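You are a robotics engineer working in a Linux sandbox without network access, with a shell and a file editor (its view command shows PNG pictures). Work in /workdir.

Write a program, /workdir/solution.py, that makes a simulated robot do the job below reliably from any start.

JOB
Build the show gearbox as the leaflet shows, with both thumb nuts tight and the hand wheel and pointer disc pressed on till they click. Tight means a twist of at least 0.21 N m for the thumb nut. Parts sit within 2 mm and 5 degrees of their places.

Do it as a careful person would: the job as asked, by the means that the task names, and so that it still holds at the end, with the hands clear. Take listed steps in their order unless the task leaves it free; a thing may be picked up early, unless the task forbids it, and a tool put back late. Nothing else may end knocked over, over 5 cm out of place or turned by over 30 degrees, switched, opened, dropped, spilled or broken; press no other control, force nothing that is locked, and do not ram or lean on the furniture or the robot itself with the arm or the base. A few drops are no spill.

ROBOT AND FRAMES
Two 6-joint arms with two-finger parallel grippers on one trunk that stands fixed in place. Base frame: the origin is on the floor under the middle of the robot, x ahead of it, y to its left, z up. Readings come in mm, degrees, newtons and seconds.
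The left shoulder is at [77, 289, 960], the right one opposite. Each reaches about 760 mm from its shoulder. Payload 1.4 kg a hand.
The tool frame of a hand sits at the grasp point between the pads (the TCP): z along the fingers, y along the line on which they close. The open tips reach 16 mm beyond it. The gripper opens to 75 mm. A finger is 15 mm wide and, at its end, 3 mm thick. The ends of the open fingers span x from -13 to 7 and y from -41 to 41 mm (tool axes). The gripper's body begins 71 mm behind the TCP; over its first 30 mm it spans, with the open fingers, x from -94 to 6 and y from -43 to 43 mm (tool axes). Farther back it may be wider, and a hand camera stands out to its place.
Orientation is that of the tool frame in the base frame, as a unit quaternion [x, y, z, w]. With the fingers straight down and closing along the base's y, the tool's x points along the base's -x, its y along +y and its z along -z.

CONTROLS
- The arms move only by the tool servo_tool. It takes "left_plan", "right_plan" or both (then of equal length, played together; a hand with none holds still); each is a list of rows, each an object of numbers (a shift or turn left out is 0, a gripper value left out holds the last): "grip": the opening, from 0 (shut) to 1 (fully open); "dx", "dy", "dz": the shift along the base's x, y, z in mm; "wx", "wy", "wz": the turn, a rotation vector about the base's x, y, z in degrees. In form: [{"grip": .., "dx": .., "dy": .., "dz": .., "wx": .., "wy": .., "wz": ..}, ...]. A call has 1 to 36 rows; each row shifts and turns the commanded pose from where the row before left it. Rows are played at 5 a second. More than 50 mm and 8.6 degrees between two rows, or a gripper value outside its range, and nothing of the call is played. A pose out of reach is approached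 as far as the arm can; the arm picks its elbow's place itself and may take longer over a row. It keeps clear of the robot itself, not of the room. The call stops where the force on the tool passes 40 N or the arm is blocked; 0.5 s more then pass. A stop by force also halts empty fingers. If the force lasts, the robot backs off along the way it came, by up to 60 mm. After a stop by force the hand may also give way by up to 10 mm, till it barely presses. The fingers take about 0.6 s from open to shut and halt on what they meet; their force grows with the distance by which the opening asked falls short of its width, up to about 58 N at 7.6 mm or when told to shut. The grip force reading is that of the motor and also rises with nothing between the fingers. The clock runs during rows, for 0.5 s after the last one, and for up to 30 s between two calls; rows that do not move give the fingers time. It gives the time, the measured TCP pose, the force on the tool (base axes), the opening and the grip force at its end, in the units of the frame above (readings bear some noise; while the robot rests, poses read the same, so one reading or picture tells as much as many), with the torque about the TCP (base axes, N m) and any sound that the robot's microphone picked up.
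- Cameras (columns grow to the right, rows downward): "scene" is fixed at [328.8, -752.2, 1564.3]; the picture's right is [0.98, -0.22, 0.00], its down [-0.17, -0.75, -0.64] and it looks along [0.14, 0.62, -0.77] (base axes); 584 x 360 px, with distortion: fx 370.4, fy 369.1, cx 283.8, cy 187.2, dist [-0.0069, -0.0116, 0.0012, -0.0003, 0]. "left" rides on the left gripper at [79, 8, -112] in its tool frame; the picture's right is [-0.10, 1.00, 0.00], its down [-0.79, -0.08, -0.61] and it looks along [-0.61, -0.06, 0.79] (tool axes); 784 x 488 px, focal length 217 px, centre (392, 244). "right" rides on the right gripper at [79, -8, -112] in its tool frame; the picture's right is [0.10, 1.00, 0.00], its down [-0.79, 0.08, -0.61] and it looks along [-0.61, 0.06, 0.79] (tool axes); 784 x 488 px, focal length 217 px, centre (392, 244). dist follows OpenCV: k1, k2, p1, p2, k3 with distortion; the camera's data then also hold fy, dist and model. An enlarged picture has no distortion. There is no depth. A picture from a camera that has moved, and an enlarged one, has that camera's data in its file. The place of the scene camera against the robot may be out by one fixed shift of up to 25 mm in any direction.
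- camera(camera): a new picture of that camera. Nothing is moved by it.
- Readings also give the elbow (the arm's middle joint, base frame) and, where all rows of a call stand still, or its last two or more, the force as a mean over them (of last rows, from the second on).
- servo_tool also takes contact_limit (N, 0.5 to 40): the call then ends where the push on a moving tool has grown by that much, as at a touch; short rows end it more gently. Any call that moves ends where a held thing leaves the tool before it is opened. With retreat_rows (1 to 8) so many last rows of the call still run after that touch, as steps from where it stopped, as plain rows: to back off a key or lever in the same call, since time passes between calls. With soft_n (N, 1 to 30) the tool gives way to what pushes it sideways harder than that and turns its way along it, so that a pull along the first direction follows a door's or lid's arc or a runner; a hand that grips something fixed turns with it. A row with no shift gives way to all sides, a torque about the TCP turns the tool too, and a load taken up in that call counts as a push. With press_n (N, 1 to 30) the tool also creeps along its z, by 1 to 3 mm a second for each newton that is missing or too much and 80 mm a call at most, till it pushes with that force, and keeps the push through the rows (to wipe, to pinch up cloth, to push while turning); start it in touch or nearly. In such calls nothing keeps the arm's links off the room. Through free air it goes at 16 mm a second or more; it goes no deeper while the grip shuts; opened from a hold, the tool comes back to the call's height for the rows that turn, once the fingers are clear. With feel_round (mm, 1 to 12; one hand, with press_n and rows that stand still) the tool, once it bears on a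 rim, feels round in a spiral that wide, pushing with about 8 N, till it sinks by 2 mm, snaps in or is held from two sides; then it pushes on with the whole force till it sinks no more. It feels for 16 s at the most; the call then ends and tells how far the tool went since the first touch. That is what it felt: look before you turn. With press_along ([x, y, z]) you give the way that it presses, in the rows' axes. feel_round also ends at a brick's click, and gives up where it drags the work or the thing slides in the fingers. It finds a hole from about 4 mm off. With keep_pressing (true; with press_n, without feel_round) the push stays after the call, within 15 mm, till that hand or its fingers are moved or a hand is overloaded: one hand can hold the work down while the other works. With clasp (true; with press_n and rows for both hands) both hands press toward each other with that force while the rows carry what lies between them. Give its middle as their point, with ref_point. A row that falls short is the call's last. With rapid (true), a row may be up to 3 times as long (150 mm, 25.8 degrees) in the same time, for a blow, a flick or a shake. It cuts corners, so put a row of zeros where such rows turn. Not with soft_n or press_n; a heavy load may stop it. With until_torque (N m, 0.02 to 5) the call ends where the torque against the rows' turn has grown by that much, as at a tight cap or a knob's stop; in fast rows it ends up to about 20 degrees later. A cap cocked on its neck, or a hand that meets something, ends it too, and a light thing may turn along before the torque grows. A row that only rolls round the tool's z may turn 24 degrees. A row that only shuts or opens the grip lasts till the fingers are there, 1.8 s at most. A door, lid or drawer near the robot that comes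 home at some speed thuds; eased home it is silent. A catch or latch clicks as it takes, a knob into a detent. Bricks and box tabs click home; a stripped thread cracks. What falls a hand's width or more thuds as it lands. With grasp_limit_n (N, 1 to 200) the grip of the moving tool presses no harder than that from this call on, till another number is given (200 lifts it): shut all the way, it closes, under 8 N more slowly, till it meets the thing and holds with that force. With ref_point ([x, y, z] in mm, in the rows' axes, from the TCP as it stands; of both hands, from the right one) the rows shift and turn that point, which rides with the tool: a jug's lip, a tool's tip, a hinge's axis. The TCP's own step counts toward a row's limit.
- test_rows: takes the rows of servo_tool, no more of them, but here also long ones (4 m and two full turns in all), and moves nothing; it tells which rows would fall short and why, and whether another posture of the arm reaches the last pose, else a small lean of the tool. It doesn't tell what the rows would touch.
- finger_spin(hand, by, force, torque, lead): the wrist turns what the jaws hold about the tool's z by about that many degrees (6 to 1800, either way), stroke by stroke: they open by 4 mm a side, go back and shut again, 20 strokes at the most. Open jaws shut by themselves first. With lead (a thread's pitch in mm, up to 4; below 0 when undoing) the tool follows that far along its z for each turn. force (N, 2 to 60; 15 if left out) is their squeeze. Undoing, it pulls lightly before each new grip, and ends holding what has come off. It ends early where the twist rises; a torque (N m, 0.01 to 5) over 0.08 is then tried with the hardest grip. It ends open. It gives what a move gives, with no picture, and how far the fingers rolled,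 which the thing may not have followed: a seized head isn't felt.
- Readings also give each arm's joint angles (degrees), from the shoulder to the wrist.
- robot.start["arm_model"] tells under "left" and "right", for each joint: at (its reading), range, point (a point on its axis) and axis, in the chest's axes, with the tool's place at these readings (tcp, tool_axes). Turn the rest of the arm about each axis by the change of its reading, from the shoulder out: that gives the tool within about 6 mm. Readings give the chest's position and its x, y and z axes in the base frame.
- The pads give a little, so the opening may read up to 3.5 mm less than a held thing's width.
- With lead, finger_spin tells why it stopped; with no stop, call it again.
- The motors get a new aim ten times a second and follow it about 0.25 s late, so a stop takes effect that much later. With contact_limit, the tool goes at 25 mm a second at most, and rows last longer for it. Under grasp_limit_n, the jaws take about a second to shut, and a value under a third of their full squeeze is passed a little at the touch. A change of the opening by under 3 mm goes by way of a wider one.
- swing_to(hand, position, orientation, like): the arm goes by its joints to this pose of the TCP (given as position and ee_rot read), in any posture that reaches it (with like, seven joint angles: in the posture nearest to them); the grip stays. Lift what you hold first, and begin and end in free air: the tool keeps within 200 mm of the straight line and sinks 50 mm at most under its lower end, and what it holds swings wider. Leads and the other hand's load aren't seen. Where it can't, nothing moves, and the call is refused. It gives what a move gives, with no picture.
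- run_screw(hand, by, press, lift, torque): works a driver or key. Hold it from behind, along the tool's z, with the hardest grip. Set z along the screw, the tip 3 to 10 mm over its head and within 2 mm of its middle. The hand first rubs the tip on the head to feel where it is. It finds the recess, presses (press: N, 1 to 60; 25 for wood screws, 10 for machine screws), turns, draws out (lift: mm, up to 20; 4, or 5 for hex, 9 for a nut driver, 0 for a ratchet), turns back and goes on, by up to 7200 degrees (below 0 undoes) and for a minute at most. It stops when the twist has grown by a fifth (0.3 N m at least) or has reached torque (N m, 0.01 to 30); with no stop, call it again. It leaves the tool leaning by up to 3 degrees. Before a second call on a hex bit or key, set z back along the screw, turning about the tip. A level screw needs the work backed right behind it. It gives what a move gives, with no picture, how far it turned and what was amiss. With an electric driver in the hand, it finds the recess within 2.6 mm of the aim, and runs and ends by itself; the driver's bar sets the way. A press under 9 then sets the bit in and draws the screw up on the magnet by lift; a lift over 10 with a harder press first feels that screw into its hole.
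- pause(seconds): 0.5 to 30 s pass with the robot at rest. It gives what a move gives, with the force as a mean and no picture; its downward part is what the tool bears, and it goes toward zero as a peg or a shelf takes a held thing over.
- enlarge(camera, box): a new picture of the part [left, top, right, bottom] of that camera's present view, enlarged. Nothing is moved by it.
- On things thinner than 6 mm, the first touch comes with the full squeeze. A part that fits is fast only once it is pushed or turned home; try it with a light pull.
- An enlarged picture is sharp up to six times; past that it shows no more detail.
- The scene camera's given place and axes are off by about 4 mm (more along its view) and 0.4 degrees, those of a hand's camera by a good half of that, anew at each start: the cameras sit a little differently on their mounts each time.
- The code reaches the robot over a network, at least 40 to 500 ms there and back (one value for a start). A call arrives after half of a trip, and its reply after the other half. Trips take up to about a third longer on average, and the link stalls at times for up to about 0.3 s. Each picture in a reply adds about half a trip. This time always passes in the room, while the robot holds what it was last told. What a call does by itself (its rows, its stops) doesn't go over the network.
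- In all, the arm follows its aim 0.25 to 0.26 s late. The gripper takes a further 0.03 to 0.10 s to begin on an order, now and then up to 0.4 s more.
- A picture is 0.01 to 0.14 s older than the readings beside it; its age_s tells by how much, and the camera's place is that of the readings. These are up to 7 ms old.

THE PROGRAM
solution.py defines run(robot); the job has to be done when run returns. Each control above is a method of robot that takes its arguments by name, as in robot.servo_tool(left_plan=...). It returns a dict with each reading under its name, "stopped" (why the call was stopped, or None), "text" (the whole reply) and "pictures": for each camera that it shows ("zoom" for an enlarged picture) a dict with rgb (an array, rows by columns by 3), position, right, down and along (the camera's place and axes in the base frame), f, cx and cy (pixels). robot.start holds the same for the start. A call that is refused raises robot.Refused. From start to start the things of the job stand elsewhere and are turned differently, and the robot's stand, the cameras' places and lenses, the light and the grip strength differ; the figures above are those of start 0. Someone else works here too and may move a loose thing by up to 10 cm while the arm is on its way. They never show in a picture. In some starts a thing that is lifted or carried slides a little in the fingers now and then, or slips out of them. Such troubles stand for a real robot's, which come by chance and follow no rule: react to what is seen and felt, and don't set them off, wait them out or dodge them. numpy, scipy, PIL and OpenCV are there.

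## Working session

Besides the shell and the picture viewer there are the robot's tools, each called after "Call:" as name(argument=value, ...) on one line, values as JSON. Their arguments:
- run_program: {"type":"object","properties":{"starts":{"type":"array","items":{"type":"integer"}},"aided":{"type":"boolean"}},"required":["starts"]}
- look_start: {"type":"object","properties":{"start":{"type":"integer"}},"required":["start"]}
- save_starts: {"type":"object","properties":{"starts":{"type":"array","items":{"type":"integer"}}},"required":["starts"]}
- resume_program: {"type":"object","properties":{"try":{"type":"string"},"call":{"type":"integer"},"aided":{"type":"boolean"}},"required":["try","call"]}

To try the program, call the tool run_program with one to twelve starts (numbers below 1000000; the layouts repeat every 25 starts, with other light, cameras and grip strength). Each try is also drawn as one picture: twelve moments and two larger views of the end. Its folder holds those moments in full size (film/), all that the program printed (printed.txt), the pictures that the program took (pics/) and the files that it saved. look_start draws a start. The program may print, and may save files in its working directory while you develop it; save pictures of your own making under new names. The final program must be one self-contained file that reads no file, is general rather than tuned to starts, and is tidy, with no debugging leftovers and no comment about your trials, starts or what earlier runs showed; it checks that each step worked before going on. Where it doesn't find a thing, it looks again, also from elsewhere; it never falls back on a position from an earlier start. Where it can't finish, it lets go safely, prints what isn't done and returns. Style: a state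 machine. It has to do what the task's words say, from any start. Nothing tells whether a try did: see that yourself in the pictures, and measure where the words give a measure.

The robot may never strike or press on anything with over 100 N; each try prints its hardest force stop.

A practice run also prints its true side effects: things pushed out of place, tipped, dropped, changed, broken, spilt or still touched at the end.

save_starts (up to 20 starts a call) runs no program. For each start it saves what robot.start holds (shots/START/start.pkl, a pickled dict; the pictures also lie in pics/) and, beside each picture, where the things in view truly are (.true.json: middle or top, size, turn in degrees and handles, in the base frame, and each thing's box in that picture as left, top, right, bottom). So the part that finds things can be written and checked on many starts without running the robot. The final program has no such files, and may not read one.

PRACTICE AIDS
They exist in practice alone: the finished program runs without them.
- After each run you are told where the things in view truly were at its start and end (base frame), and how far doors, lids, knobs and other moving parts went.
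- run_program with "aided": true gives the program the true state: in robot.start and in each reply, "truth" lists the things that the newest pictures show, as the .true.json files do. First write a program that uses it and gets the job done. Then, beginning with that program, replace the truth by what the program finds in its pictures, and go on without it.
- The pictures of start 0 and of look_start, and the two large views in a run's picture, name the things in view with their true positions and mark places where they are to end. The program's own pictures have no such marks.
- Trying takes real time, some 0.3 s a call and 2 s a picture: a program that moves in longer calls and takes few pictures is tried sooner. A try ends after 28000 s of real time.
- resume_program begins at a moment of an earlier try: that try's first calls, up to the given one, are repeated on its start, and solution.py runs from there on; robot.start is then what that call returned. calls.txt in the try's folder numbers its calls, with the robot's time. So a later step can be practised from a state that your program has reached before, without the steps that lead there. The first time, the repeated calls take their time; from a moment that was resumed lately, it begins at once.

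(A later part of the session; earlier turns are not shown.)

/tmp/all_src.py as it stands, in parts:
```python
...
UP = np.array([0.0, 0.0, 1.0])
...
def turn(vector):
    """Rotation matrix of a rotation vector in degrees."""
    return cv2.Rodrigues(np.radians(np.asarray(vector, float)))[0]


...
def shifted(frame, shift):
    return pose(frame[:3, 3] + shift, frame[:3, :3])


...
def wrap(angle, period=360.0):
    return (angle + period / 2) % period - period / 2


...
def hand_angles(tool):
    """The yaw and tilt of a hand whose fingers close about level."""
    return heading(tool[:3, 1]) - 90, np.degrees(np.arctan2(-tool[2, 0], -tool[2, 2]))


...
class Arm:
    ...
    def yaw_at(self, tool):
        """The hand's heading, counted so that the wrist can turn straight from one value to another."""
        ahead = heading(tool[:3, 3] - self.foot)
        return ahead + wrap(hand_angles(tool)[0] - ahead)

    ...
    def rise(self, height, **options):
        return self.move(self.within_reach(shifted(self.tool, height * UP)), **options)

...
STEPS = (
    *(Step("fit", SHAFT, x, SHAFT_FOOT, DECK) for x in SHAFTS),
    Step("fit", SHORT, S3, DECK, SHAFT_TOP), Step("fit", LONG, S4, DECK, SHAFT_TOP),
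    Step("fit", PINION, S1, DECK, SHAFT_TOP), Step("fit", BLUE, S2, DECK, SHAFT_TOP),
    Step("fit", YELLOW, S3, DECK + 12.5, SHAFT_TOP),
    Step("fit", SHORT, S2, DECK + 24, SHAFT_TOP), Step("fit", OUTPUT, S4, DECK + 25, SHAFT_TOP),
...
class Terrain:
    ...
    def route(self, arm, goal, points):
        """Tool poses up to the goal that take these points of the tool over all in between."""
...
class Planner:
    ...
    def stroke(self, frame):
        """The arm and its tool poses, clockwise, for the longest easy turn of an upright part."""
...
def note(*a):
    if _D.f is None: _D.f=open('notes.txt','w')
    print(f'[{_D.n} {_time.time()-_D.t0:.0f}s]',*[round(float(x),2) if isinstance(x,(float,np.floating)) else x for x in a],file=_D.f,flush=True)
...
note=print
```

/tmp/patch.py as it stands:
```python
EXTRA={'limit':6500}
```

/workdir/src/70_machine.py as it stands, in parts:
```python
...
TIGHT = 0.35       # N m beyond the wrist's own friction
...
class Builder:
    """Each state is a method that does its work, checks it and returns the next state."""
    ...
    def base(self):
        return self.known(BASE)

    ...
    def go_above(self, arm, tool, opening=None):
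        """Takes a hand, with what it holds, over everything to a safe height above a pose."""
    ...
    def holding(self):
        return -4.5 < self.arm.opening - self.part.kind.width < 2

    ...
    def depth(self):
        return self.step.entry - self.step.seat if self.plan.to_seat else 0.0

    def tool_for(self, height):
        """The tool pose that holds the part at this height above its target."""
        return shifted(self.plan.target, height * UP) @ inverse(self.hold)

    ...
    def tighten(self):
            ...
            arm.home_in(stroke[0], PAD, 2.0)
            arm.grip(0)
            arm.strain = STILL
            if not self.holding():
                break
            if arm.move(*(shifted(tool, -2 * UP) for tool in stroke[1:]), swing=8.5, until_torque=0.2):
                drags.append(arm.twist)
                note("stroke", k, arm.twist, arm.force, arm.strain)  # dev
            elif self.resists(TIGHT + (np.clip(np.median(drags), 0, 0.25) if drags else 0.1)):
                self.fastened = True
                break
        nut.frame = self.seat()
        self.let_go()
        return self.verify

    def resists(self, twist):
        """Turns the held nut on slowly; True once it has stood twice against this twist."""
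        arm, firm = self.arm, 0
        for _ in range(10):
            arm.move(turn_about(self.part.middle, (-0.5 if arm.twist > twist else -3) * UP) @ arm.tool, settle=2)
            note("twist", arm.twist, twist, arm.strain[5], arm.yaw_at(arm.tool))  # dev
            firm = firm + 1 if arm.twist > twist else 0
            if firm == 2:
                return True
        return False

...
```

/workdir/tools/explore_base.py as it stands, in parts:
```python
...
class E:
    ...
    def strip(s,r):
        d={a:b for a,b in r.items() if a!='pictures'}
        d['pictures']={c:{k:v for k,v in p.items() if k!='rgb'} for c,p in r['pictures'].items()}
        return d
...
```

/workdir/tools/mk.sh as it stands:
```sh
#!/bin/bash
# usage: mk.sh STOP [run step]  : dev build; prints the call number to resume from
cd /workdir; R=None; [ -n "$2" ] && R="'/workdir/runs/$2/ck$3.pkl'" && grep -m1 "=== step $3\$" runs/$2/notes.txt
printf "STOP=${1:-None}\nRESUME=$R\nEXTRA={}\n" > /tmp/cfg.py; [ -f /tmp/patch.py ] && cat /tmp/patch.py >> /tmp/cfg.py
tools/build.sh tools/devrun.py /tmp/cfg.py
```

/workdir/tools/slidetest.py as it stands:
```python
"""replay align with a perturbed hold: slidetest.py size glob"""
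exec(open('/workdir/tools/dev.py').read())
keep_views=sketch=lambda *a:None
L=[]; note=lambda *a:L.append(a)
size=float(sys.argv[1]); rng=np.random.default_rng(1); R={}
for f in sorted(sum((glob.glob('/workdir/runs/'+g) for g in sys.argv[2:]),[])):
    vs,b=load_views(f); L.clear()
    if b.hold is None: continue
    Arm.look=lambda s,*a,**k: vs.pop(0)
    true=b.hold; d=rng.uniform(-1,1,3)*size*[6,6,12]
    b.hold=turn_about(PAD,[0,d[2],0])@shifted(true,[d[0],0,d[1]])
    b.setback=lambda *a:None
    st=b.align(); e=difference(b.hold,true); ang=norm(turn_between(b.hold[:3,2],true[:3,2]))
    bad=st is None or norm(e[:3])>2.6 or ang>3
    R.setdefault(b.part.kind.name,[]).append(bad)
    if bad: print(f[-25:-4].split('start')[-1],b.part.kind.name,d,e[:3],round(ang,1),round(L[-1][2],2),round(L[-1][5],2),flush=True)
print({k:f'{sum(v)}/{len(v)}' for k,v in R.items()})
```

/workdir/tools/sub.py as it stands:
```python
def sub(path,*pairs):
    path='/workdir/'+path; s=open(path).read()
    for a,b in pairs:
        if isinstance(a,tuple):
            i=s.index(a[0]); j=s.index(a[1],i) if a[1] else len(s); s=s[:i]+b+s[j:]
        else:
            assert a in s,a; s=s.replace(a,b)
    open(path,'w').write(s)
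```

```bash
cd /workdir && cat > /tmp/e.py <<'E'
exec(open('/workdir/tools/sub.py').read())
sub('src/70_machine.py',
("""            elif self.resists(TIGHT + (np.clip(np.median(drags), 0, 0.25) if drags else 0.1)):""",
"""            elif self.resists(TIGHT + (np.clip(np.median(drags), 0, 0.25) if drags else 0.1), stroke[-1]):"""),
('''    def resists(self, twist):
        """Turns the held nut on slowly; True once it has stood twice against this twist."""
        arm, firm = self.arm, 0
        for _ in range(10):
''','''    def resists(self, twist, end):
        """Turns the held nut on slowly, toward the end of the stroke; True once it has stood twice against this twist."""
        arm, firm = self.arm, 0
        for _ in range(min(int(arm.yaw_at(arm.tool) - arm.yaw_at(end)) // 3, 14)):
'''))
E
python /tmp/e.py
cat > tools/inject.py <<'E'
# dev only: deliberate errors, to exercise the recoveries
_rng=None; _drops=None
def _seed(b):
    global _rng,_drops
    if _rng is None:
        _rng=np.random.default_rng(int(abs(b.base.frame[0,3]*1000))); _drops=set(EXTRA.get('dropat') or _rng.choice(EXTRA.get('among',[0,1,2,3,4,5,6,7,8,9,10,11,12,13,14,15,16,18,20,21]),EXTRA.get('drops',0),replace=False)); note('INJECT drops at',sorted(map(int,_drops)))
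_carry=Builder.carry
def carry(b):
    _seed(b); k=len(STEPS)-len(b.steps)
    if k in _drops:
        _drops.discard(k); arm=b.arm; arm.rise(26,stride=7); mv=arm.move
        def move(*route,**o):
            del arm.move; n=max(1,int(_rng.uniform(0,0.7)*len(route))); note('INJECT drop',b.part.kind.name,n,len(route),(route[n-1]@b.hold)[:3,3])
            mv(*route[:n],stride=33); mv(*route[n:n+2],stride=33,opening=b.part.kind.width+4); return mv(*route[n+1:],stride=33,opening=0)
        arm.move=move
        b.go_above(arm,b.tool_for(b.depth()))
        return b.lost if not b.holding() else b.align
    return _carry(b)
Builder.carry=carry
_insert=Builder.insert
def insert(b):
    _seed(b)
    if EXTRA.get('miss') and not b.setbacks:
        a=_rng.uniform(0,360); e=turn(a*UP)@[EXTRA['miss'],0,0]; note('INJECT miss',e,wrap(a-hand_angles(b.arm.tool)[0])); b.plan.target=shifted(b.plan.target,e)
    return _insert(b)
Builder.insert=insert
MOST_SETBACKS=4
E
(echo "EXTRA={'skip':1,'limit':4200,'miss':1.0,'drops':3}"; cat tools/inject.py) > /tmp/patch.py; tools/mk.sh
```

```text
2009 solution.py
```

Call:
run_program(starts=[100,101,102,103,105,108,109,110,113,116])

```text
start 100: the program ran to its end; ended at 961 s after 507 calls; force stops 0; side effects: none; picture: runs/022_start100/film.png
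truly, at the start (base frame, mm): steel shaft middle [525.0, 181.0, 774.0], turned -100.0 degrees; steel shaft middle [518.0, 142.0, 774.0], turned -100.0 degrees; steel shaft middle [511.0, 103.0, 774.0], turned -100.0 degrees; steel shaft middle [503.0, 63.0, 774.0], turned -100.0 degrees; input pinion middle [602.0, 95.0, 772.0], turned 93.0 degrees; double gear middle [603.0, -136.0, 752.0], turned 166.0 degrees; double gear middle [402.0, 268.0, 752.0], turned -122.0 degrees; output gear middle [344.0, -463.0, 759.0], turned -119.0 degrees; short spacer middle [606.0, -10.0, 746.0], turned -148.0 degrees; short spacer middle [701.0, 115.0, 746.0], turned 83.0 degrees; long spacer middle [402.0, 75.0, 752.0], turned 120.0 degrees; bridge plate middle [299.0, -217.0, 755.0], turned -100.0 degrees; pillar middle [469.0, -304.0, 759.0], turned 117.0 degrees; flanged bush middle [351.0, -47.0, 747.0], turned 76.0 degrees; pillar middle [482.0, -426.0, 759.0], turned 78.0 degrees; flanged bush middle [496.0, -371.0, 747.0], turned 105.0 degrees
truly, at the end (base frame, mm): steel shaft middle [455.0, -120.0, 774.0], turned -135.0 degrees; steel shaft middle [455.0, -80.0, 774.0], turned -120.0 degrees; steel shaft middle [455.0, -200.0, 774.0], turned -122.0 degrees; steel shaft middle [455.0, -160.0, 774.0], turned -121.0 degrees; input pinion middle [552.0, -20.0, 753.0], turned 92.0 degrees; double gear middle [603.0, -136.0, 752.0], turned 166.0 degrees; double gear middle [402.0, 268.0, 752.0], turned -122.0 degrees; output gear middle [344.0, -463.0, 759.0], turned -119.0 degrees; short spacer middle [455.0, -160.0, 762.0], turned -153.0 degrees; short spacer middle [701.0, 115.0, 746.0], turned 83.0 degrees; long spacer middle [455.0, -200.0, 768.0], turned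 91.0 degrees; bridge plate middle [299.0, -217.0, 755.0], turned -100.0 degrees; pillar middle [469.0, -304.0, 759.0], turned 117.0 degrees; flanged bush middle [351.0, -47.0, 747.0], turned 76.0 degrees; pillar middle [482.0, -426.0, 759.0], turned 78.0 degrees; flanged bush middle [496.0, -371.0, 747.0], turned 105.0 degrees
short spacer: it isn't in the fingers
input pinion: it isn't in the fingers
input pinion: no grasp reaches it
input pinion: no grasp reaches it
input pinion: no grasp reaches it
input pinion: no grasp reaches it
Not done: fit the input pinion, fit the blue double gear, fit the yellow double gear, fit the short spacer, fit the output gear, fit the pillar, fit the pillar, fit the bridge plate, fit the bush, fit the bush, fit the thumb nut, tighten the thumb nut, fit the thumb nut, tighten the thumb nut, press on the hand wheel, press on the pointer disc.
steps done 6 real 1449 cpu 202 MB 297

start 101: the program ran to its end; ended at 1606 s after 865 calls; force stops 0; side effects: none; picture: runs/022_start101/film.png
truly, at the start (base frame, mm): steel shaft middle [422.0, 103.0, 774.0], turned -108.0 degrees; steel shaft middle [410.0, 65.0, 774.0], turned -108.0 degrees; steel shaft middle [398.0, 27.0, 774.0], turned -108.0 degrees; steel shaft middle [385.0, -11.0, 774.0], turned -108.0 degrees; input pinion middle [273.0, 223.0, 772.0], turned 102.0 degrees; double gear middle [326.0, -588.0, 752.0], turned -56.0 degrees; double gear middle [437.0, 211.0, 752.0], turned -113.0 degrees; output gear middle [520.0, -562.0, 759.0], turned 93.0 degrees; short spacer middle [306.0, 26.0, 746.0], turned 174.0 degrees; short spacer middle [282.0, -35.0, 746.0], turned -89.0 degrees; long spacer middle [249.0, -232.0, 752.0], turned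 40.0 degrees; bridge plate middle [315.0, -190.0, 755.0], turned -90.0 degrees; pillar middle [370.0, -79.0, 759.0], turned 27.0 degrees; flanged bush middle [273.0, -351.0, 747.0], turned -135.0 degrees; pillar middle [361.0, -402.0, 759.0], turned -22.0 degrees; flanged bush middle [539.0, -126.0, 747.0], turned 59.0 degrees
truly, at the end (base frame, mm): steel shaft middle [456.0, -210.0, 774.0], turned -147.0 degrees; steel shaft middle [455.0, -170.0, 774.0], turned -134.0 degrees; input pinion middle [456.0, -130.0, 788.0], turned 51.0 degrees; double gear middle [455.0, -170.0, 768.0], turned 74.0 degrees; double gear middle [456.0, -210.0, 781.0], turned -156.0 degrees; output gear middle [456.0, -250.0, 800.0], turned 133.0 degrees; short spacer middle [455.0, -170.0, 787.0], turned 143.0 degrees; long spacer middle [456.0, -250.0, 768.0], turned -5.0 degrees; bridge plate middle [456.0, -190.0, 797.0], turned -90.0 degrees; pillar middle [455.0, -298.0, 775.0], turned -74.0 degrees; flanged bush middle [456.0, -130.0, 801.0], turned -46.0 degrees; pillar middle [455.0, -82.0, 775.0], turned 27.0 degrees; flanged bush middle [456.0, -250.0, 801.0], turned 55.0 degrees; thumb nut middle [455.0, -82.0, 815.0], turned 123.0 degrees; thumb nut middle [455.0, -298.0, 815.0], turned 162.0 degrees; hand wheel middle [455.0, -130.0, 830.0], turned -92.0 degrees
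output gear: it isn't in the fingers
pillar: it isn't in the fingers
bush: it isn't in the fingers
The gearbox is built.
steps done 22 real 2949 cpu 199 MB 300

start 102: the program ran to its end; ended at 1559 s after 977 calls; force stops 0; side effects: none; picture: runs/022_start102/film.png
truly, at the start (base frame, mm): steel shaft middle [551.0, 242.0, 774.0], turned -94.0 degrees; steel shaft middle [548.0, 202.0, 774.0], turned -94.0 degrees; steel shaft middle [545.0, 162.0, 774.0], turned -94.0 degrees; steel shaft middle [542.0, 122.0, 774.0], turned -94.0 degrees; input pinion middle [479.0, 272.0, 772.0], turned -53.0 degrees; double gear middle [414.0, -501.0, 752.0], turned 120.0 degrees; double gear middle [382.0, 197.0, 752.0], turned 14.0 degrees; output gear middle [402.0, -280.0, 759.0], turned -143.0 degrees; short spacer middle [624.0, 266.0, 746.0], turned -75.0 degrees; short spacer middle [593.0, -106.0, 746.0], turned -24.0 degrees; long spacer middle [540.0, -114.0, 752.0], turned -80.0 degrees; bridge plate middle [315.0, -90.0, 755.0], turned -90.0 degrees; pillar middle [259.0, -86.0, 759.0], turned -123.0 degrees; flanged bush middle [460.0, -364.0, 747.0], turned -67.0 degrees; pillar middle [531.0, -437.0, 759.0], turned -145.0 degrees; flanged bush middle [380.0, -160.0, 747.0], turned 12.0 degrees
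truly, at the end (base frame, mm): steel shaft middle [455.0, -110.0, 774.0], turned -136.0 degrees; steel shaft middle [455.0, -70.0, 774.0], turned -122.0 degrees; input pinion middle [455.0, -30.0, 788.0], turned -94.0 degrees; double gear middle [454.0, -70.0, 768.0], turned -123.0 degrees; double gear middle [456.0, -110.0, 781.0], turned -18.0 degrees; output gear middle [455.0, -150.0, 800.0], turned -144.0 degrees; short spacer middle [455.0, -70.0, 787.0], turned -138.0 degrees; long spacer middle [455.0, -150.0, 769.0], turned -75.0 degrees; bridge plate middle [455.0, -89.0, 797.0], turned -90.0 degrees; pillar middle [455.0, 18.0, 775.0], turned -106.0 degrees; flanged bush middle [455.0, -29.0, 801.0], turned -24.0 degrees; pillar middle [455.0, -198.0, 775.0], turned -41.0 degrees; flanged bush middle [455.0, -150.0, 801.0], turned 9.0 degrees; thumb nut middle [455.0, 18.0, 815.0], turned -152.0 degrees; thumb nut middle [455.0, -198.0, 815.0], turned 100.0 degrees; hand wheel middle [455.0, -29.0, 830.0], turned 134.0 degrees
shaft: it doesn't go in
short spacer: it isn't in the fingers
long spacer: it isn't in the fingers
thumb nut: it isn't in the fingers
hand wheel: not where it was
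The gearbox is built.
steps done 22 real 2864 cpu 300 MB 292

start 103: the program ran to its end; ended at 1004 s after 466 calls; force stops 0; side effects: none; picture: runs/022_start103/film.png
truly, at the start (base frame, mm): steel shaft middle [553.0, 260.0, 774.0], turned -90.0 degrees; steel shaft middle [553.0, 220.0, 774.0], turned -90.0 degrees; steel shaft middle [553.0, 180.0, 774.0], turned -90.0 degrees; steel shaft middle [554.0, 140.0, 774.0], turned -90.0 degrees; input pinion middle [595.0, 328.0, 772.0], turned -9.0 degrees; double gear middle [410.0, -409.0, 752.0], turned 97.0 degrees; double gear middle [413.0, 297.0, 752.0], turned 115.0 degrees; output gear middle [314.0, -418.0, 759.0], turned -147.0 degrees; short spacer middle [371.0, 227.0, 746.0], turned -60.0 degrees; short spacer middle [490.0, 208.0, 746.0], turned 67.0 degrees; long spacer middle [314.0, 123.0, 752.0], turned 5.0 degrees; bridge plate middle [308.0, -61.0, 755.0], turned -83.0 degrees; pillar middle [304.0, -301.0, 759.0], turned -125.0 degrees; flanged bush middle [603.0, -219.0, 747.0], turned -179.0 degrees; pillar middle [569.0, 18.0, 759.0], turned 42.0 degrees; flanged bush middle [393.0, -275.0, 747.0], turned 83.0 degrees
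truly, at the end (base frame, mm): steel shaft middle [508.0, 118.0, 769.0], turned -103.0 degrees; steel shaft middle [455.0, -60.0, 774.0], turned -120.0 degrees; steel shaft middle [455.0, -20.0, 774.0], turned -119.0 degrees; steel shaft middle [455.0, 20.0, 774.0], turned -105.0 degrees; input pinion middle [595.0, 328.0, 772.0], turned -9.0 degrees; double gear middle [410.0, -409.0, 752.0], turned 97.0 degrees; double gear middle [413.0, 297.0, 752.0], turned 115.0 degrees; output gear middle [314.0, -418.0, 759.0], turned -147.0 degrees; short spacer middle [371.0, 227.0, 746.0], turned -60.0 degrees; short spacer middle [490.0, 208.0, 746.0], turned 67.0 degrees; long spacer middle [314.0, 123.0, 752.0], turned 5.0 degrees; bridge plate middle [308.0, -61.0, 755.0], turned -83.0 degrees; pillar middle [304.0, -301.0, 759.0], turned -125.0 degrees; flanged bush middle [603.0, -219.0, 747.0], turned -179.0 degrees; pillar middle [569.0, 18.0, 759.0], turned 42.0 degrees; flanged bush middle [393.0, -275.0, 747.0], turned 83.0 degrees
shaft: the base and the kit aren't made out
shaft: it isn't in the fingers
shaft: no grasp reaches it
shaft: no grasp reaches it
shaft: no grasp reaches it
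shaft: no grasp reaches it
shaft: no grasp reaches it
Not done: fit the shaft, fit the short spacer, fit the long spacer, fit the input pinion, fit the blue double gear, fit the yellow double gear, fit the short spacer, fit the output gear, fit the pillar, fit the pillar, fit the bridge plate, fit the bush, fit the bush, fit the thumb nut, tighten the thumb nut, fit the thumb nut, tighten the thumb nut, press on the hand wheel, press on the pointer disc.
steps done 3 real 1437 cpu 213 MB 316

start 105: the program ran to its end; ended at 689 s after 381 calls; force stops 0; side effects: none; picture: runs/022_start105/film.png
truly, at the start (base frame, mm): steel shaft middle [514.0, 78.0, 774.0], turned -62.0 degrees; steel shaft middle [533.0, 42.0, 774.0], turned -62.0 degrees; steel shaft middle [552.0, 7.0, 774.0], turned -62.0 degrees; steel shaft middle [570.0, -28.0, 774.0], turned -62.0 degrees; input pinion middle [204.0, -184.0, 772.0], turned 89.0 degrees; double gear middle [411.0, -377.0, 752.0], turned -146.0 degrees; double gear middle [433.0, 122.0, 752.0], turned -139.0 degrees; output gear middle [248.0, -551.0, 759.0], turned -29.0 degrees; short spacer middle [306.0, 12.0, 746.0], turned 20.0 degrees; short spacer middle [278.0, -50.0, 746.0], turned -15.0 degrees; long spacer middle [516.0, 184.0, 752.0], turned -23.0 degrees; bridge plate middle [273.0, -211.0, 755.0], turned -93.0 degrees; pillar middle [406.0, -18.0, 759.0], turned 61.0 degrees; flanged bush middle [281.0, -461.0, 747.0], turned 90.0 degrees; pillar middle [229.0, -39.0, 759.0], turned 22.0 degrees; flanged bush middle [475.0, -471.0, 747.0], turned -161.0 degrees
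truly, at the end (base frame, mm): steel shaft middle [495.0, 17.0, 769.0], turned -68.0 degrees; steel shaft middle [405.0, -210.0, 774.0], turned -89.0 degrees; steel shaft middle [405.0, -170.0, 774.0], turned -92.0 degrees; steel shaft middle [405.0, -130.0, 774.0], turned -60.0 degrees; input pinion middle [204.0, -184.0, 772.0], turned 89.0 degrees; double gear middle [411.0, -377.0, 752.0], turned -146.0 degrees; double gear middle [433.0, 122.0, 752.0], turned -139.0 degrees; output gear middle [248.0, -551.0, 759.0], turned -29.0 degrees; short spacer middle [306.0, 12.0, 746.0], turned 20.0 degrees; short spacer middle [278.0, -50.0, 746.0], turned -15.0 degrees; long spacer middle [516.0, 184.0, 752.0], turned -23.0 degrees; bridge plate middle [273.0, -211.0, 755.0], turned -93.0 degrees; pillar middle [406.0, -18.0, 759.0], turned 61.0 degrees; flanged bush middle [281.0, -461.0, 747.0], turned 90.0 degrees; pillar middle [229.0, -39.0, 759.0], turned 22.0 degrees; flanged bush middle [475.0, -471.0, 747.0], turned -161.0 degrees
shaft: it doesn't go in
shaft: it isn't in the fingers
shaft: no grasp reaches it
shaft: no grasp reaches it
shaft: no grasp reaches it
shaft: no grasp reaches it
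Not done: fit the shaft, fit the short spacer, fit the long spacer, fit the input pinion, fit the blue double gear, fit the yellow double gear, fit the short spacer, fit the output gear, fit the pillar, fit the pillar, fit the bridge plate, fit the bush, fit the bush, fit the thumb nut, tighten the thumb nut, fit the thumb nut, tighten the thumb nut, press on the hand wheel, press on the pointer disc.
steps done 3 real 1013 cpu 131 MB 298

start 108: the program ran to its end; ended at 1601 s after 781 calls; force stops 0; side effects: none; picture: runs/022_start108/film.png
truly, at the start (base frame, mm): steel shaft middle [530.0, 280.0, 774.0], turned -90.0 degrees; steel shaft middle [530.0, 240.0, 774.0], turned -90.0 degrees; steel shaft middle [530.0, 200.0, 774.0], turned -90.0 degrees; steel shaft middle [530.0, 160.0, 774.0], turned -90.0 degrees; input pinion middle [337.0, 301.0, 772.0], turned -2.0 degrees; double gear middle [396.0, -378.0, 752.0], turned -122.0 degrees; double gear middle [597.0, 117.0, 752.0], turned 3.0 degrees; output gear middle [302.0, -354.0, 759.0], turned -106.0 degrees; short spacer middle [569.0, 58.0, 746.0], turned 62.0 degrees; short spacer middle [381.0, 330.0, 746.0], turned 56.0 degrees; long spacer middle [570.0, -6.0, 752.0], turned 71.0 degrees; bridge plate middle [349.0, 49.0, 755.0], turned -102.0 degrees; pillar middle [617.0, -142.0, 759.0], turned -109.0 degrees; flanged bush middle [425.0, -289.0, 747.0], turned -116.0 degrees; pillar middle [565.0, -197.0, 759.0], turned 162.0 degrees; flanged bush middle [590.0, -87.0, 747.0], turned -44.0 degrees
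truly, at the end (base frame, mm): steel shaft middle [455.0, -60.0, 774.0], turned -123.0 degrees; input pinion middle [455.0, 20.0, 788.0], turned -34.0 degrees; double gear middle [455.0, -20.0, 768.0], turned -35.0 degrees; double gear middle [455.0, -60.0, 781.0], turned -34.0 degrees; output gear middle [455.0, -100.0, 800.0], turned -102.0 degrees; short spacer middle [455.0, -20.0, 787.0], turned 26.0 degrees; long spacer middle [455.0, -100.0, 768.0], turned 70.0 degrees; bridge plate middle [343.0, 48.0, 755.0], turned -101.0 degrees; pillar middle [455.0, -148.0, 775.0], turned -17.0 degrees; flanged bush middle [425.0, -289.0, 747.0], turned -116.0 degrees; pillar middle [455.0, 68.0, 775.0], turned -150.0 degrees; flanged bush middle [590.0, -87.0, 747.0], turned -44.0 degrees; thumb nut middle [314.0, -168.0, 747.0], turned -156.0 degrees; thumb nut middle [645.0, 200.0, 747.0], turned 166.0 degrees; hand wheel middle [610.0, -296.0, 760.0], turned 84.0 degrees; pointer disc middle [508.0, -225.0, 750.0], turned 179.0 degrees
output gear: it isn't in the fingers
pillar: it isn't in the fingers
bridge plate: it isn't in the fingers
bridge plate: no grasp reaches it
bridge plate: no grasp reaches it
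bridge plate: no grasp reaches it
bridge plate: no grasp reaches it
Not done: fit the bridge plate, fit the bush, fit the bush, fit the thumb nut, tighten the thumb nut, fit the thumb nut, tighten the thumb nut, press on the hand wheel, press on the pointer disc.
steps done 13 real 2261 cpu 247 MB 295

start 109: the program ran to its end; ended at 1100 s after 600 calls; force stops 0; side effects: none; picture: runs/022_start109/film.png
truly, at the start (base frame, mm): steel shaft middle [505.0, 94.0, 774.0], turned -106.0 degrees; steel shaft middle [494.0, 55.0, 774.0], turned -106.0 degrees; steel shaft middle [483.0, 17.0, 774.0], turned -106.0 degrees; steel shaft middle [472.0, -22.0, 774.0], turned -106.0 degrees; input pinion middle [644.0, -120.0, 772.0], turned 80.0 degrees; double gear middle [561.0, -316.0, 752.0], turned -15.0 degrees; double gear middle [665.0, 15.0, 752.0], turned 17.0 degrees; output gear middle [514.0, -456.0, 759.0], turned 33.0 degrees; short spacer middle [567.0, 80.0, 746.0], turned 32.0 degrees; short spacer middle [266.0, 42.0, 746.0], turned 161.0 degrees; long spacer middle [387.0, 160.0, 752.0], turned -143.0 degrees; bridge plate middle [362.0, -214.0, 755.0], turned -91.0 degrees; pillar middle [310.0, -431.0, 759.0], turned -65.0 degrees; flanged bush middle [284.0, -206.0, 747.0], turned 5.0 degrees; pillar middle [571.0, -541.0, 759.0], turned 24.0 degrees; flanged bush middle [645.0, -258.0, 747.0], turned 89.0 degrees
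truly, at the end (base frame, mm): steel shaft middle [455.0, -250.0, 774.0], turned -136.0 degrees; steel shaft middle [455.0, -170.0, 774.0], turned -120.0 degrees; steel shaft middle [455.0, -210.0, 774.0], turned -134.0 degrees; input pinion middle [455.0, -130.0, 788.0], turned 80.0 degrees; double gear middle [525.0, -261.0, 761.0], turned 22.0 degrees; double gear middle [665.0, 15.0, 752.0], turned 17.0 degrees; output gear middle [514.0, -456.0, 759.0], turned 33.0 degrees; short spacer middle [567.0, 80.0, 746.0], turned 32.0 degrees; short spacer middle [455.0, -210.0, 762.0], turned 116.0 degrees; long spacer middle [455.0, -250.0, 768.0], turned 162.0 degrees; bridge plate middle [362.0, -214.0, 755.0], turned -91.0 degrees; pillar middle [310.0, -431.0, 759.0], turned -65.0 degrees; flanged bush middle [284.0, -206.0, 747.0], turned 5.0 degrees; pillar middle [571.0, -541.0, 759.0], turned 24.0 degrees; flanged bush middle [645.0, -258.0, 747.0], turned 89.0 degrees; thumb nut middle [562.0, -122.0, 747.0], turned 82.0 degrees
shaft: it doesn't go in
short spacer: it doesn't go in
input pinion: it isn't in the fingers
blue double gear: it isn't in the fingers
blue double gear: no grasp reaches it
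blue double gear: no grasp reaches it
blue double gear: no grasp reaches it
blue double gear: no grasp reaches it
Not done: fit the blue double gear, fit the yellow double gear, fit the short spacer, fit the output gear, fit the pillar, fit the pillar, fit the bridge plate, fit the bush, fit the bush, fit the thumb nut, tighten the thumb nut, fit the thumb nut, tighten the thumb nut, press on the hand wheel, press on the pointer disc.
steps done 7 real 1628 cpu 181 MB 295

start 110: the program ran to its end; ended at 1263 s after 880 calls; force stops 0; side effects: none; picture: runs/022_start110/film.png
truly, at the start (base frame, mm): steel shaft middle [574.0, 248.0, 774.0], turned -100.0 degrees; steel shaft middle [567.0, 208.0, 774.0], turned -100.0 degrees; steel shaft middle [560.0, 169.0, 774.0], turned -100.0 degrees; steel shaft middle [552.0, 130.0, 774.0], turned -100.0 degrees; input pinion middle [336.0, 141.0, 772.0], turned -113.0 degrees; double gear middle [457.0, -456.0, 752.0], turned -180.0 degrees; double gear middle [302.0, 276.0, 752.0], turned 115.0 degrees; output gear middle [556.0, -249.0, 759.0], turned 0.0 degrees; short spacer middle [524.0, 317.0, 746.0], turned 170.0 degrees; short spacer middle [579.0, -12.0, 746.0], turned -93.0 degrees; long spacer middle [374.0, 3.0, 752.0], turned -163.0 degrees; bridge plate middle [334.0, -151.0, 755.0], turned -100.0 degrees; pillar middle [304.0, -308.0, 759.0], turned 147.0 degrees; flanged bush middle [587.0, -79.0, 747.0], turned 117.0 degrees; pillar middle [370.0, -376.0, 759.0], turned 141.0 degrees; flanged bush middle [283.0, -378.0, 747.0], turned 162.0 degrees
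truly, at the end (base frame, mm): steel shaft middle [456.0, -110.0, 774.0], turned -133.0 degrees; input pinion middle [455.0, -30.0, 788.0], turned -130.0 degrees; double gear middle [455.0, -70.0, 768.0], turned -86.0 degrees; double gear middle [456.0, -110.0, 781.0], turned 116.0 degrees; output gear middle [456.0, -150.0, 800.0], turned 42.0 degrees; short spacer middle [455.0, -70.0, 787.0], turned 145.0 degrees; long spacer middle [456.0, -150.0, 768.0], turned 170.0 degrees; bridge plate middle [456.0, -90.0, 797.0], turned -90.0 degrees; pillar middle [455.0, 18.0, 775.0], turned 163.0 degrees; flanged bush middle [456.0, -29.0, 801.0], turned 117.0 degrees; pillar middle [455.0, -198.0, 775.0], turned -124.0 degrees; flanged bush middle [456.0, -149.0, 801.0], turned -120.0 degrees; thumb nut middle [455.0, 18.0, 815.0], turned 128.0 degrees; thumb nut middle [455.0, -198.0, 815.0], turned 43.0 degrees; hand wheel middle [456.0, -30.0, 830.0], turned -104.0 degrees; pointer disc middle [456.0, -150.0, 819.0], turned 109.0 degrees
shaft: it doesn't go in
bush: it doesn't go in
thumb nut: it isn't in the fingers
hand wheel: it isn't in the fingers
pointer disc: it isn't in the fingers
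The gearbox is built.
steps done 22 real 2478 cpu 192 MB 293

start 113: the program ran to its end; ended at 1683 s after 896 calls; force stops 0; side effects: none; picture: runs/022_start113/film.png
truly, at the start (base frame, mm): steel shaft middle [436.0, 308.0, 774.0], turned -92.0 degrees; steel shaft middle [434.0, 268.0, 774.0], turned -92.0 degrees; steel shaft middle [432.0, 229.0, 774.0], turned -92.0 degrees; steel shaft middle [431.0, 189.0, 774.0], turned -92.0 degrees; input pinion middle [336.0, 288.0, 772.0], turned -35.0 degrees; double gear middle [431.0, -253.0, 752.0], turned 144.0 degrees; double gear middle [525.0, -51.0, 752.0], turned -145.0 degrees; output gear middle [318.0, -285.0, 759.0], turned 57.0 degrees; short spacer middle [324.0, 166.0, 746.0], turned 10.0 degrees; short spacer middle [254.0, 374.0, 746.0], turned 18.0 degrees; long spacer middle [272.0, 315.0, 752.0], turned -46.0 degrees; bridge plate middle [243.0, -21.0, 755.0], turned -78.0 degrees; pillar middle [589.0, -368.0, 759.0], turned 119.0 degrees; flanged bush middle [324.0, -6.0, 747.0], turned 120.0 degrees; pillar middle [308.0, -391.0, 759.0], turned 46.0 degrees; flanged bush middle [256.0, -389.0, 747.0], turned 25.0 degrees
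truly, at the end (base frame, mm): steel shaft middle [405.0, -60.0, 774.0], turned -135.0 degrees; input pinion middle [405.0, 20.0, 788.0], turned -78.0 degrees; double gear middle [405.0, -20.0, 768.0], turned -148.0 degrees; double gear middle [406.0, -60.0, 781.0], turned -142.0 degrees; output gear middle [406.0, -99.0, 800.0], turned 92.0 degrees; long spacer middle [405.0, -100.0, 768.0], turned -91.0 degrees; bridge plate middle [405.0, -40.0, 797.0], turned -90.0 degrees; pillar middle [405.0, -148.0, 775.0], turned -151.0 degrees; flanged bush middle [406.0, 21.0, 801.0], turned 135.0 degrees; pillar middle [405.0, 68.0, 775.0], turned 134.0 degrees; flanged bush middle [406.0, -99.0, 801.0], turned 118.0 degrees; thumb nut middle [405.0, -148.0, 815.0], turned 29.0 degrees; thumb nut middle [405.0, 68.0, 815.0], turned -38.0 degrees; hand wheel middle [405.0, 20.0, 830.0], turned -89.0 degrees; pointer disc middle [406.0, -99.0, 819.0], turned -109.0 degrees; t-handle hex key middle [450.0, 563.0, 801.0], turned 0.0 degrees
yellow double gear: it isn't in the fingers
bush: it doesn't go in
thumb nut: it isn't in the fingers
pointer disc: it isn't in the fingers
The gearbox is built.
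steps done 22 real 3139 cpu 148 MB 298

start 116: the program ran to its end; ended at 1038 s after 592 calls; force stops 0; side effects: none; picture: runs/022_start116/film.png
truly, at the start (base frame, mm): steel shaft middle [561.0, 236.0, 774.0], turned -97.0 degrees; steel shaft middle [556.0, 196.0, 774.0], turned -97.0 degrees; steel shaft middle [551.0, 156.0, 774.0], turned -97.0 degrees; steel shaft middle [546.0, 117.0, 774.0], turned -97.0 degrees; input pinion middle [385.0, 135.0, 772.0], turned 106.0 degrees; double gear middle [430.0, -307.0, 752.0], turned 178.0 degrees; double gear middle [319.0, 218.0, 752.0], turned 68.0 degrees; output gear middle [451.0, -409.0, 759.0], turned -83.0 degrees; short spacer middle [415.0, 264.0, 746.0], turned -27.0 degrees; short spacer middle [644.0, 364.0, 746.0], turned 14.0 degrees; long spacer middle [346.0, 314.0, 752.0], turned 21.0 degrees; bridge plate middle [300.0, -35.0, 755.0], turned -86.0 degrees; pillar middle [545.0, -98.0, 759.0], turned -112.0 degrees; flanged bush middle [332.0, -219.0, 747.0], turned -128.0 degrees; pillar middle [650.0, -253.0, 759.0], turned 126.0 degrees; flanged bush middle [405.0, -229.0, 747.0], turned 138.0 degrees
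truly, at the end (base frame, mm): steel shaft middle [455.0, -61.0, 774.0], turned -134.0 degrees; steel shaft middle [455.0, -100.0, 774.0], turned -135.0 degrees; steel shaft middle [455.0, -20.0, 774.0], turned -119.0 degrees; input pinion middle [455.0, 20.0, 788.0], turned 104.0 degrees; double gear middle [455.0, -20.0, 768.0], turned -90.0 degrees; double gear middle [455.0, -61.0, 781.0], turned 47.0 degrees; output gear middle [451.0, -409.0, 759.0], turned -83.0 degrees; short spacer middle [553.0, 212.0, 768.0], turned -2.0 degrees; long spacer middle [455.0, -100.0, 768.0], turned -21.0 degrees; bridge plate middle [300.0, -35.0, 755.0], turned -86.0 degrees; pillar middle [545.0, -98.0, 759.0], turned -112.0 degrees; flanged bush middle [332.0, -219.0, 747.0], turned -128.0 degrees; pillar middle [650.0, -253.0, 759.0], turned 126.0 degrees; flanged bush middle [405.0, -229.0, 747.0], turned 138.0 degrees; thumb nut middle [365.0, -22.0, 747.0], turned -159.0 degrees; thumb nut middle [599.0, -274.0, 747.0], turned -7.0 degrees
blue double gear: not where it was
short spacer: it isn't in the fingers
short spacer: not found
short spacer: not found
short spacer: not found
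short spacer: not found
Not done: fit the short spacer, fit the output gear, fit the pillar, fit the pillar, fit the bridge plate, fit the bush, fit the bush, fit the thumb nut, tighten the thumb nut, fit the thumb nut, tighten the thumb nut, press on the hand wheel, press on the pointer disc.
steps done 9 real 1545 cpu 143 MB 299
```

```bash
cd /workdir; cat > tools/ins.py <<'E'
import sys,re,glob,collections
C=collections.defaultdict(list)
for f in sorted(sum((glob.glob(f'/workdir/runs/{r}*/notes.txt') for r in sys.argv[1:]),[])):
    run=f.split('/')[-2][9:]; cur=None; ang=''
    for l in open(f):
        m=re.match(r'\[(\d+) \d+s\] +(.*)',l)
        if not m: continue
        n,t=m.groups()
        if t.startswith('plan'): kind=t[5:t.index('[')].strip()
        if t.startswith('-- insert'): cur=[]; n0=n; ang=''
        elif t.startswith('INJECT miss'): ang=f'@{float(t.split()[-1]):.0f}'
        elif cur is not None and t.startswith('lowered'): cur.append(f'{float(t.split()[1]):.0f}')
        elif cur is not None and t.startswith('rocked'): cur.append('r('+','.join(f'{float(x):.0f}' for x in re.findall(r'-?\d+\.?\d*',t)[:3])+')')
        elif cur is not None and t.startswith('--'):
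            C[kind].append(len(cur))
            if len(cur)>1: print(run,n0,kind,ang,*cur,t[3:])
            cur=None
print({k:f'{sum(x>1 for x in v)}/{len(v)}' for k,v in C.items()})
E
python tools/ins.py 022; head -30 runs/022_start103/notes.txt | cut -c1-200
```

```text
101 275 blue double gear @-83 47 r(3,1,47) 46 -1 release
101 718 bush  13 r(-2,-0,5) 5 -1 release
102 156 shaft @-101 11 r(3,-3,11) 10 11 r(5,-5,11) 11 align
102 192 shaft  10 r(-0,-0,1) -0 release
102 615 pillar @43 57 r(-1,0,57) 57 -1 release
102 684 bush @113 5 r(-0,1,5) 4 5 r(1,2,5) 4 -1 release
105 72 shaft @64 11 r(5,3,11) 11 align
105 112 shaft @133 10 r(2,-5,9) 9 -2 release
108 236 input pinion @22 47 r(3,-1,47) 47 0 release
109 105 shaft @-25 11 r(7,1,11) 10 align
109 203 short spacer @55 47 r(5,0,47) 47 47 r(4,1,47) 46 47 r(2,-0,47) 46 align
110 148 shaft @-80 11 r(6,-8,11) 10 align
110 224 long spacer @72 47 r(3,0,47) 46 -0 release
110 495 bush @39 5 r(1,1,5) 4 4 r(1,0,5) 4 4 r(1,1,5) 4 align
113 237 input pinion @63 46 r(2,-2,48) 46 47 r(3,-2,47) 47 -0 release
113 559 bush @71 25 r(2,-0,25) 24 -1 release
113 594 bush @106 5 r(-0,-0,5) 4 4 r(-2,0,5) 4 5 r(-0,1,5) 4 align
{'shaft': '6/42', 'short spacer': '1/14', 'long spacer': '1/8', 'input pinion': '2/7', 'blue double gear': '1/6', 'yellow double gear': '0/6', 'output gear': '0/5', 'pillar': '1/10', 'bridge plate': '0/4', 'bush': '5/10', 'thumb nut': '0/8', 'hand wheel': '0/4', 'pointer disc': '0/4'}
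[0 0s] -- survey
[60 304s]   candidate bush [ 381.81 -282.03  745.22] 0.34 1.32
[60 304s]   candidate pointer disc [ 468.89 -259.3   746.82] 0.17 1.23
[60 304s]   candidate long spacer [308.2  116.84 753.  ] 0.6 1.22
[60 304s]   candidate bush [ 593.01 -228.97  742.13] 0.45 1.21
[60 304s]   candidate bridge plate [299.71 -67.18 755.46] 0.38 1.2
[60 304s]   candidate short spacer [366.49 220.07 746.08] 0.35 1.17
[60 304s]   candidate short spacer [484.41 198.86 744.49] 0.19 1.16
[60 304s]   candidate short spacer [308.32 117.27 756.53] 0.2 0.98
[60 371s]   candidate holder with the shafts [551.09 192.38 770.77] 0.18 1.27
[60 371s]   candidate bridge plate [302.87 -66.17 755.45] 0.36 1.22
[60 371s]   candidate holder with the shafts [328.19 641.2  769.79] 0.64 0.85
[60 410s]   candidate bush [ 385.55 -281.15  746.78] 0.32 1.32
[60 410s]   candidate bush [ 597.4  -227.78  746.64] 0.11 1.26
[60 410s]   candidate hand wheel [ 609.74 -310.91  759.99] 1.37 1.25
[60 410s]   candidate pillar [ 296.28 -306.53  759.18] 0.05 1.24
[60 410s]   candidate pointer disc [ 472.81 -258.25  749.69] 0.62 1.23
[60 410s]   candidate long spacer [311.07 118.18 752.6 ] 0.24 1.22
[60 410s]   candidate output gear [ 305.67 -423.62  759.49] 0.09 1.21
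[60 410s]   candidate blue double gear [ 401.85 -415.76  752.47] 0.3 1.2
[60 410s]   candidate short spacer [487.71 200.86 746.38] 0.12 1.2
[60 410s]   candidate pillar [565.74  10.77 758.42] 0.38 1.19
[60 410s]   candidate yellow double gear [411.81 291.33 751.88] 0.43 1.19
[60 410s]   candidate thumb nut [662.66 119.63 746.46] 0.7 1.19
[60 410s]   candidate short spacer [369.23 221.78 746.3 ] 0.23 1.18
[60 410s]   candidate thumb nut [ 665.23 -380.2   746.67] 0.95 1.15
[60 410s]   candidate input pinion [593.65 320.49 772.15] 0.14 1.04
[60 410s]   candidate thumb nut [588.94 320.03 745.89] 0.48 0.82
[60 410s]   candidate pillar [423.89 641.36 759.97] 0.22 0.73
[60 410s] SETBACK shaft the base and the kit aren't made out
```

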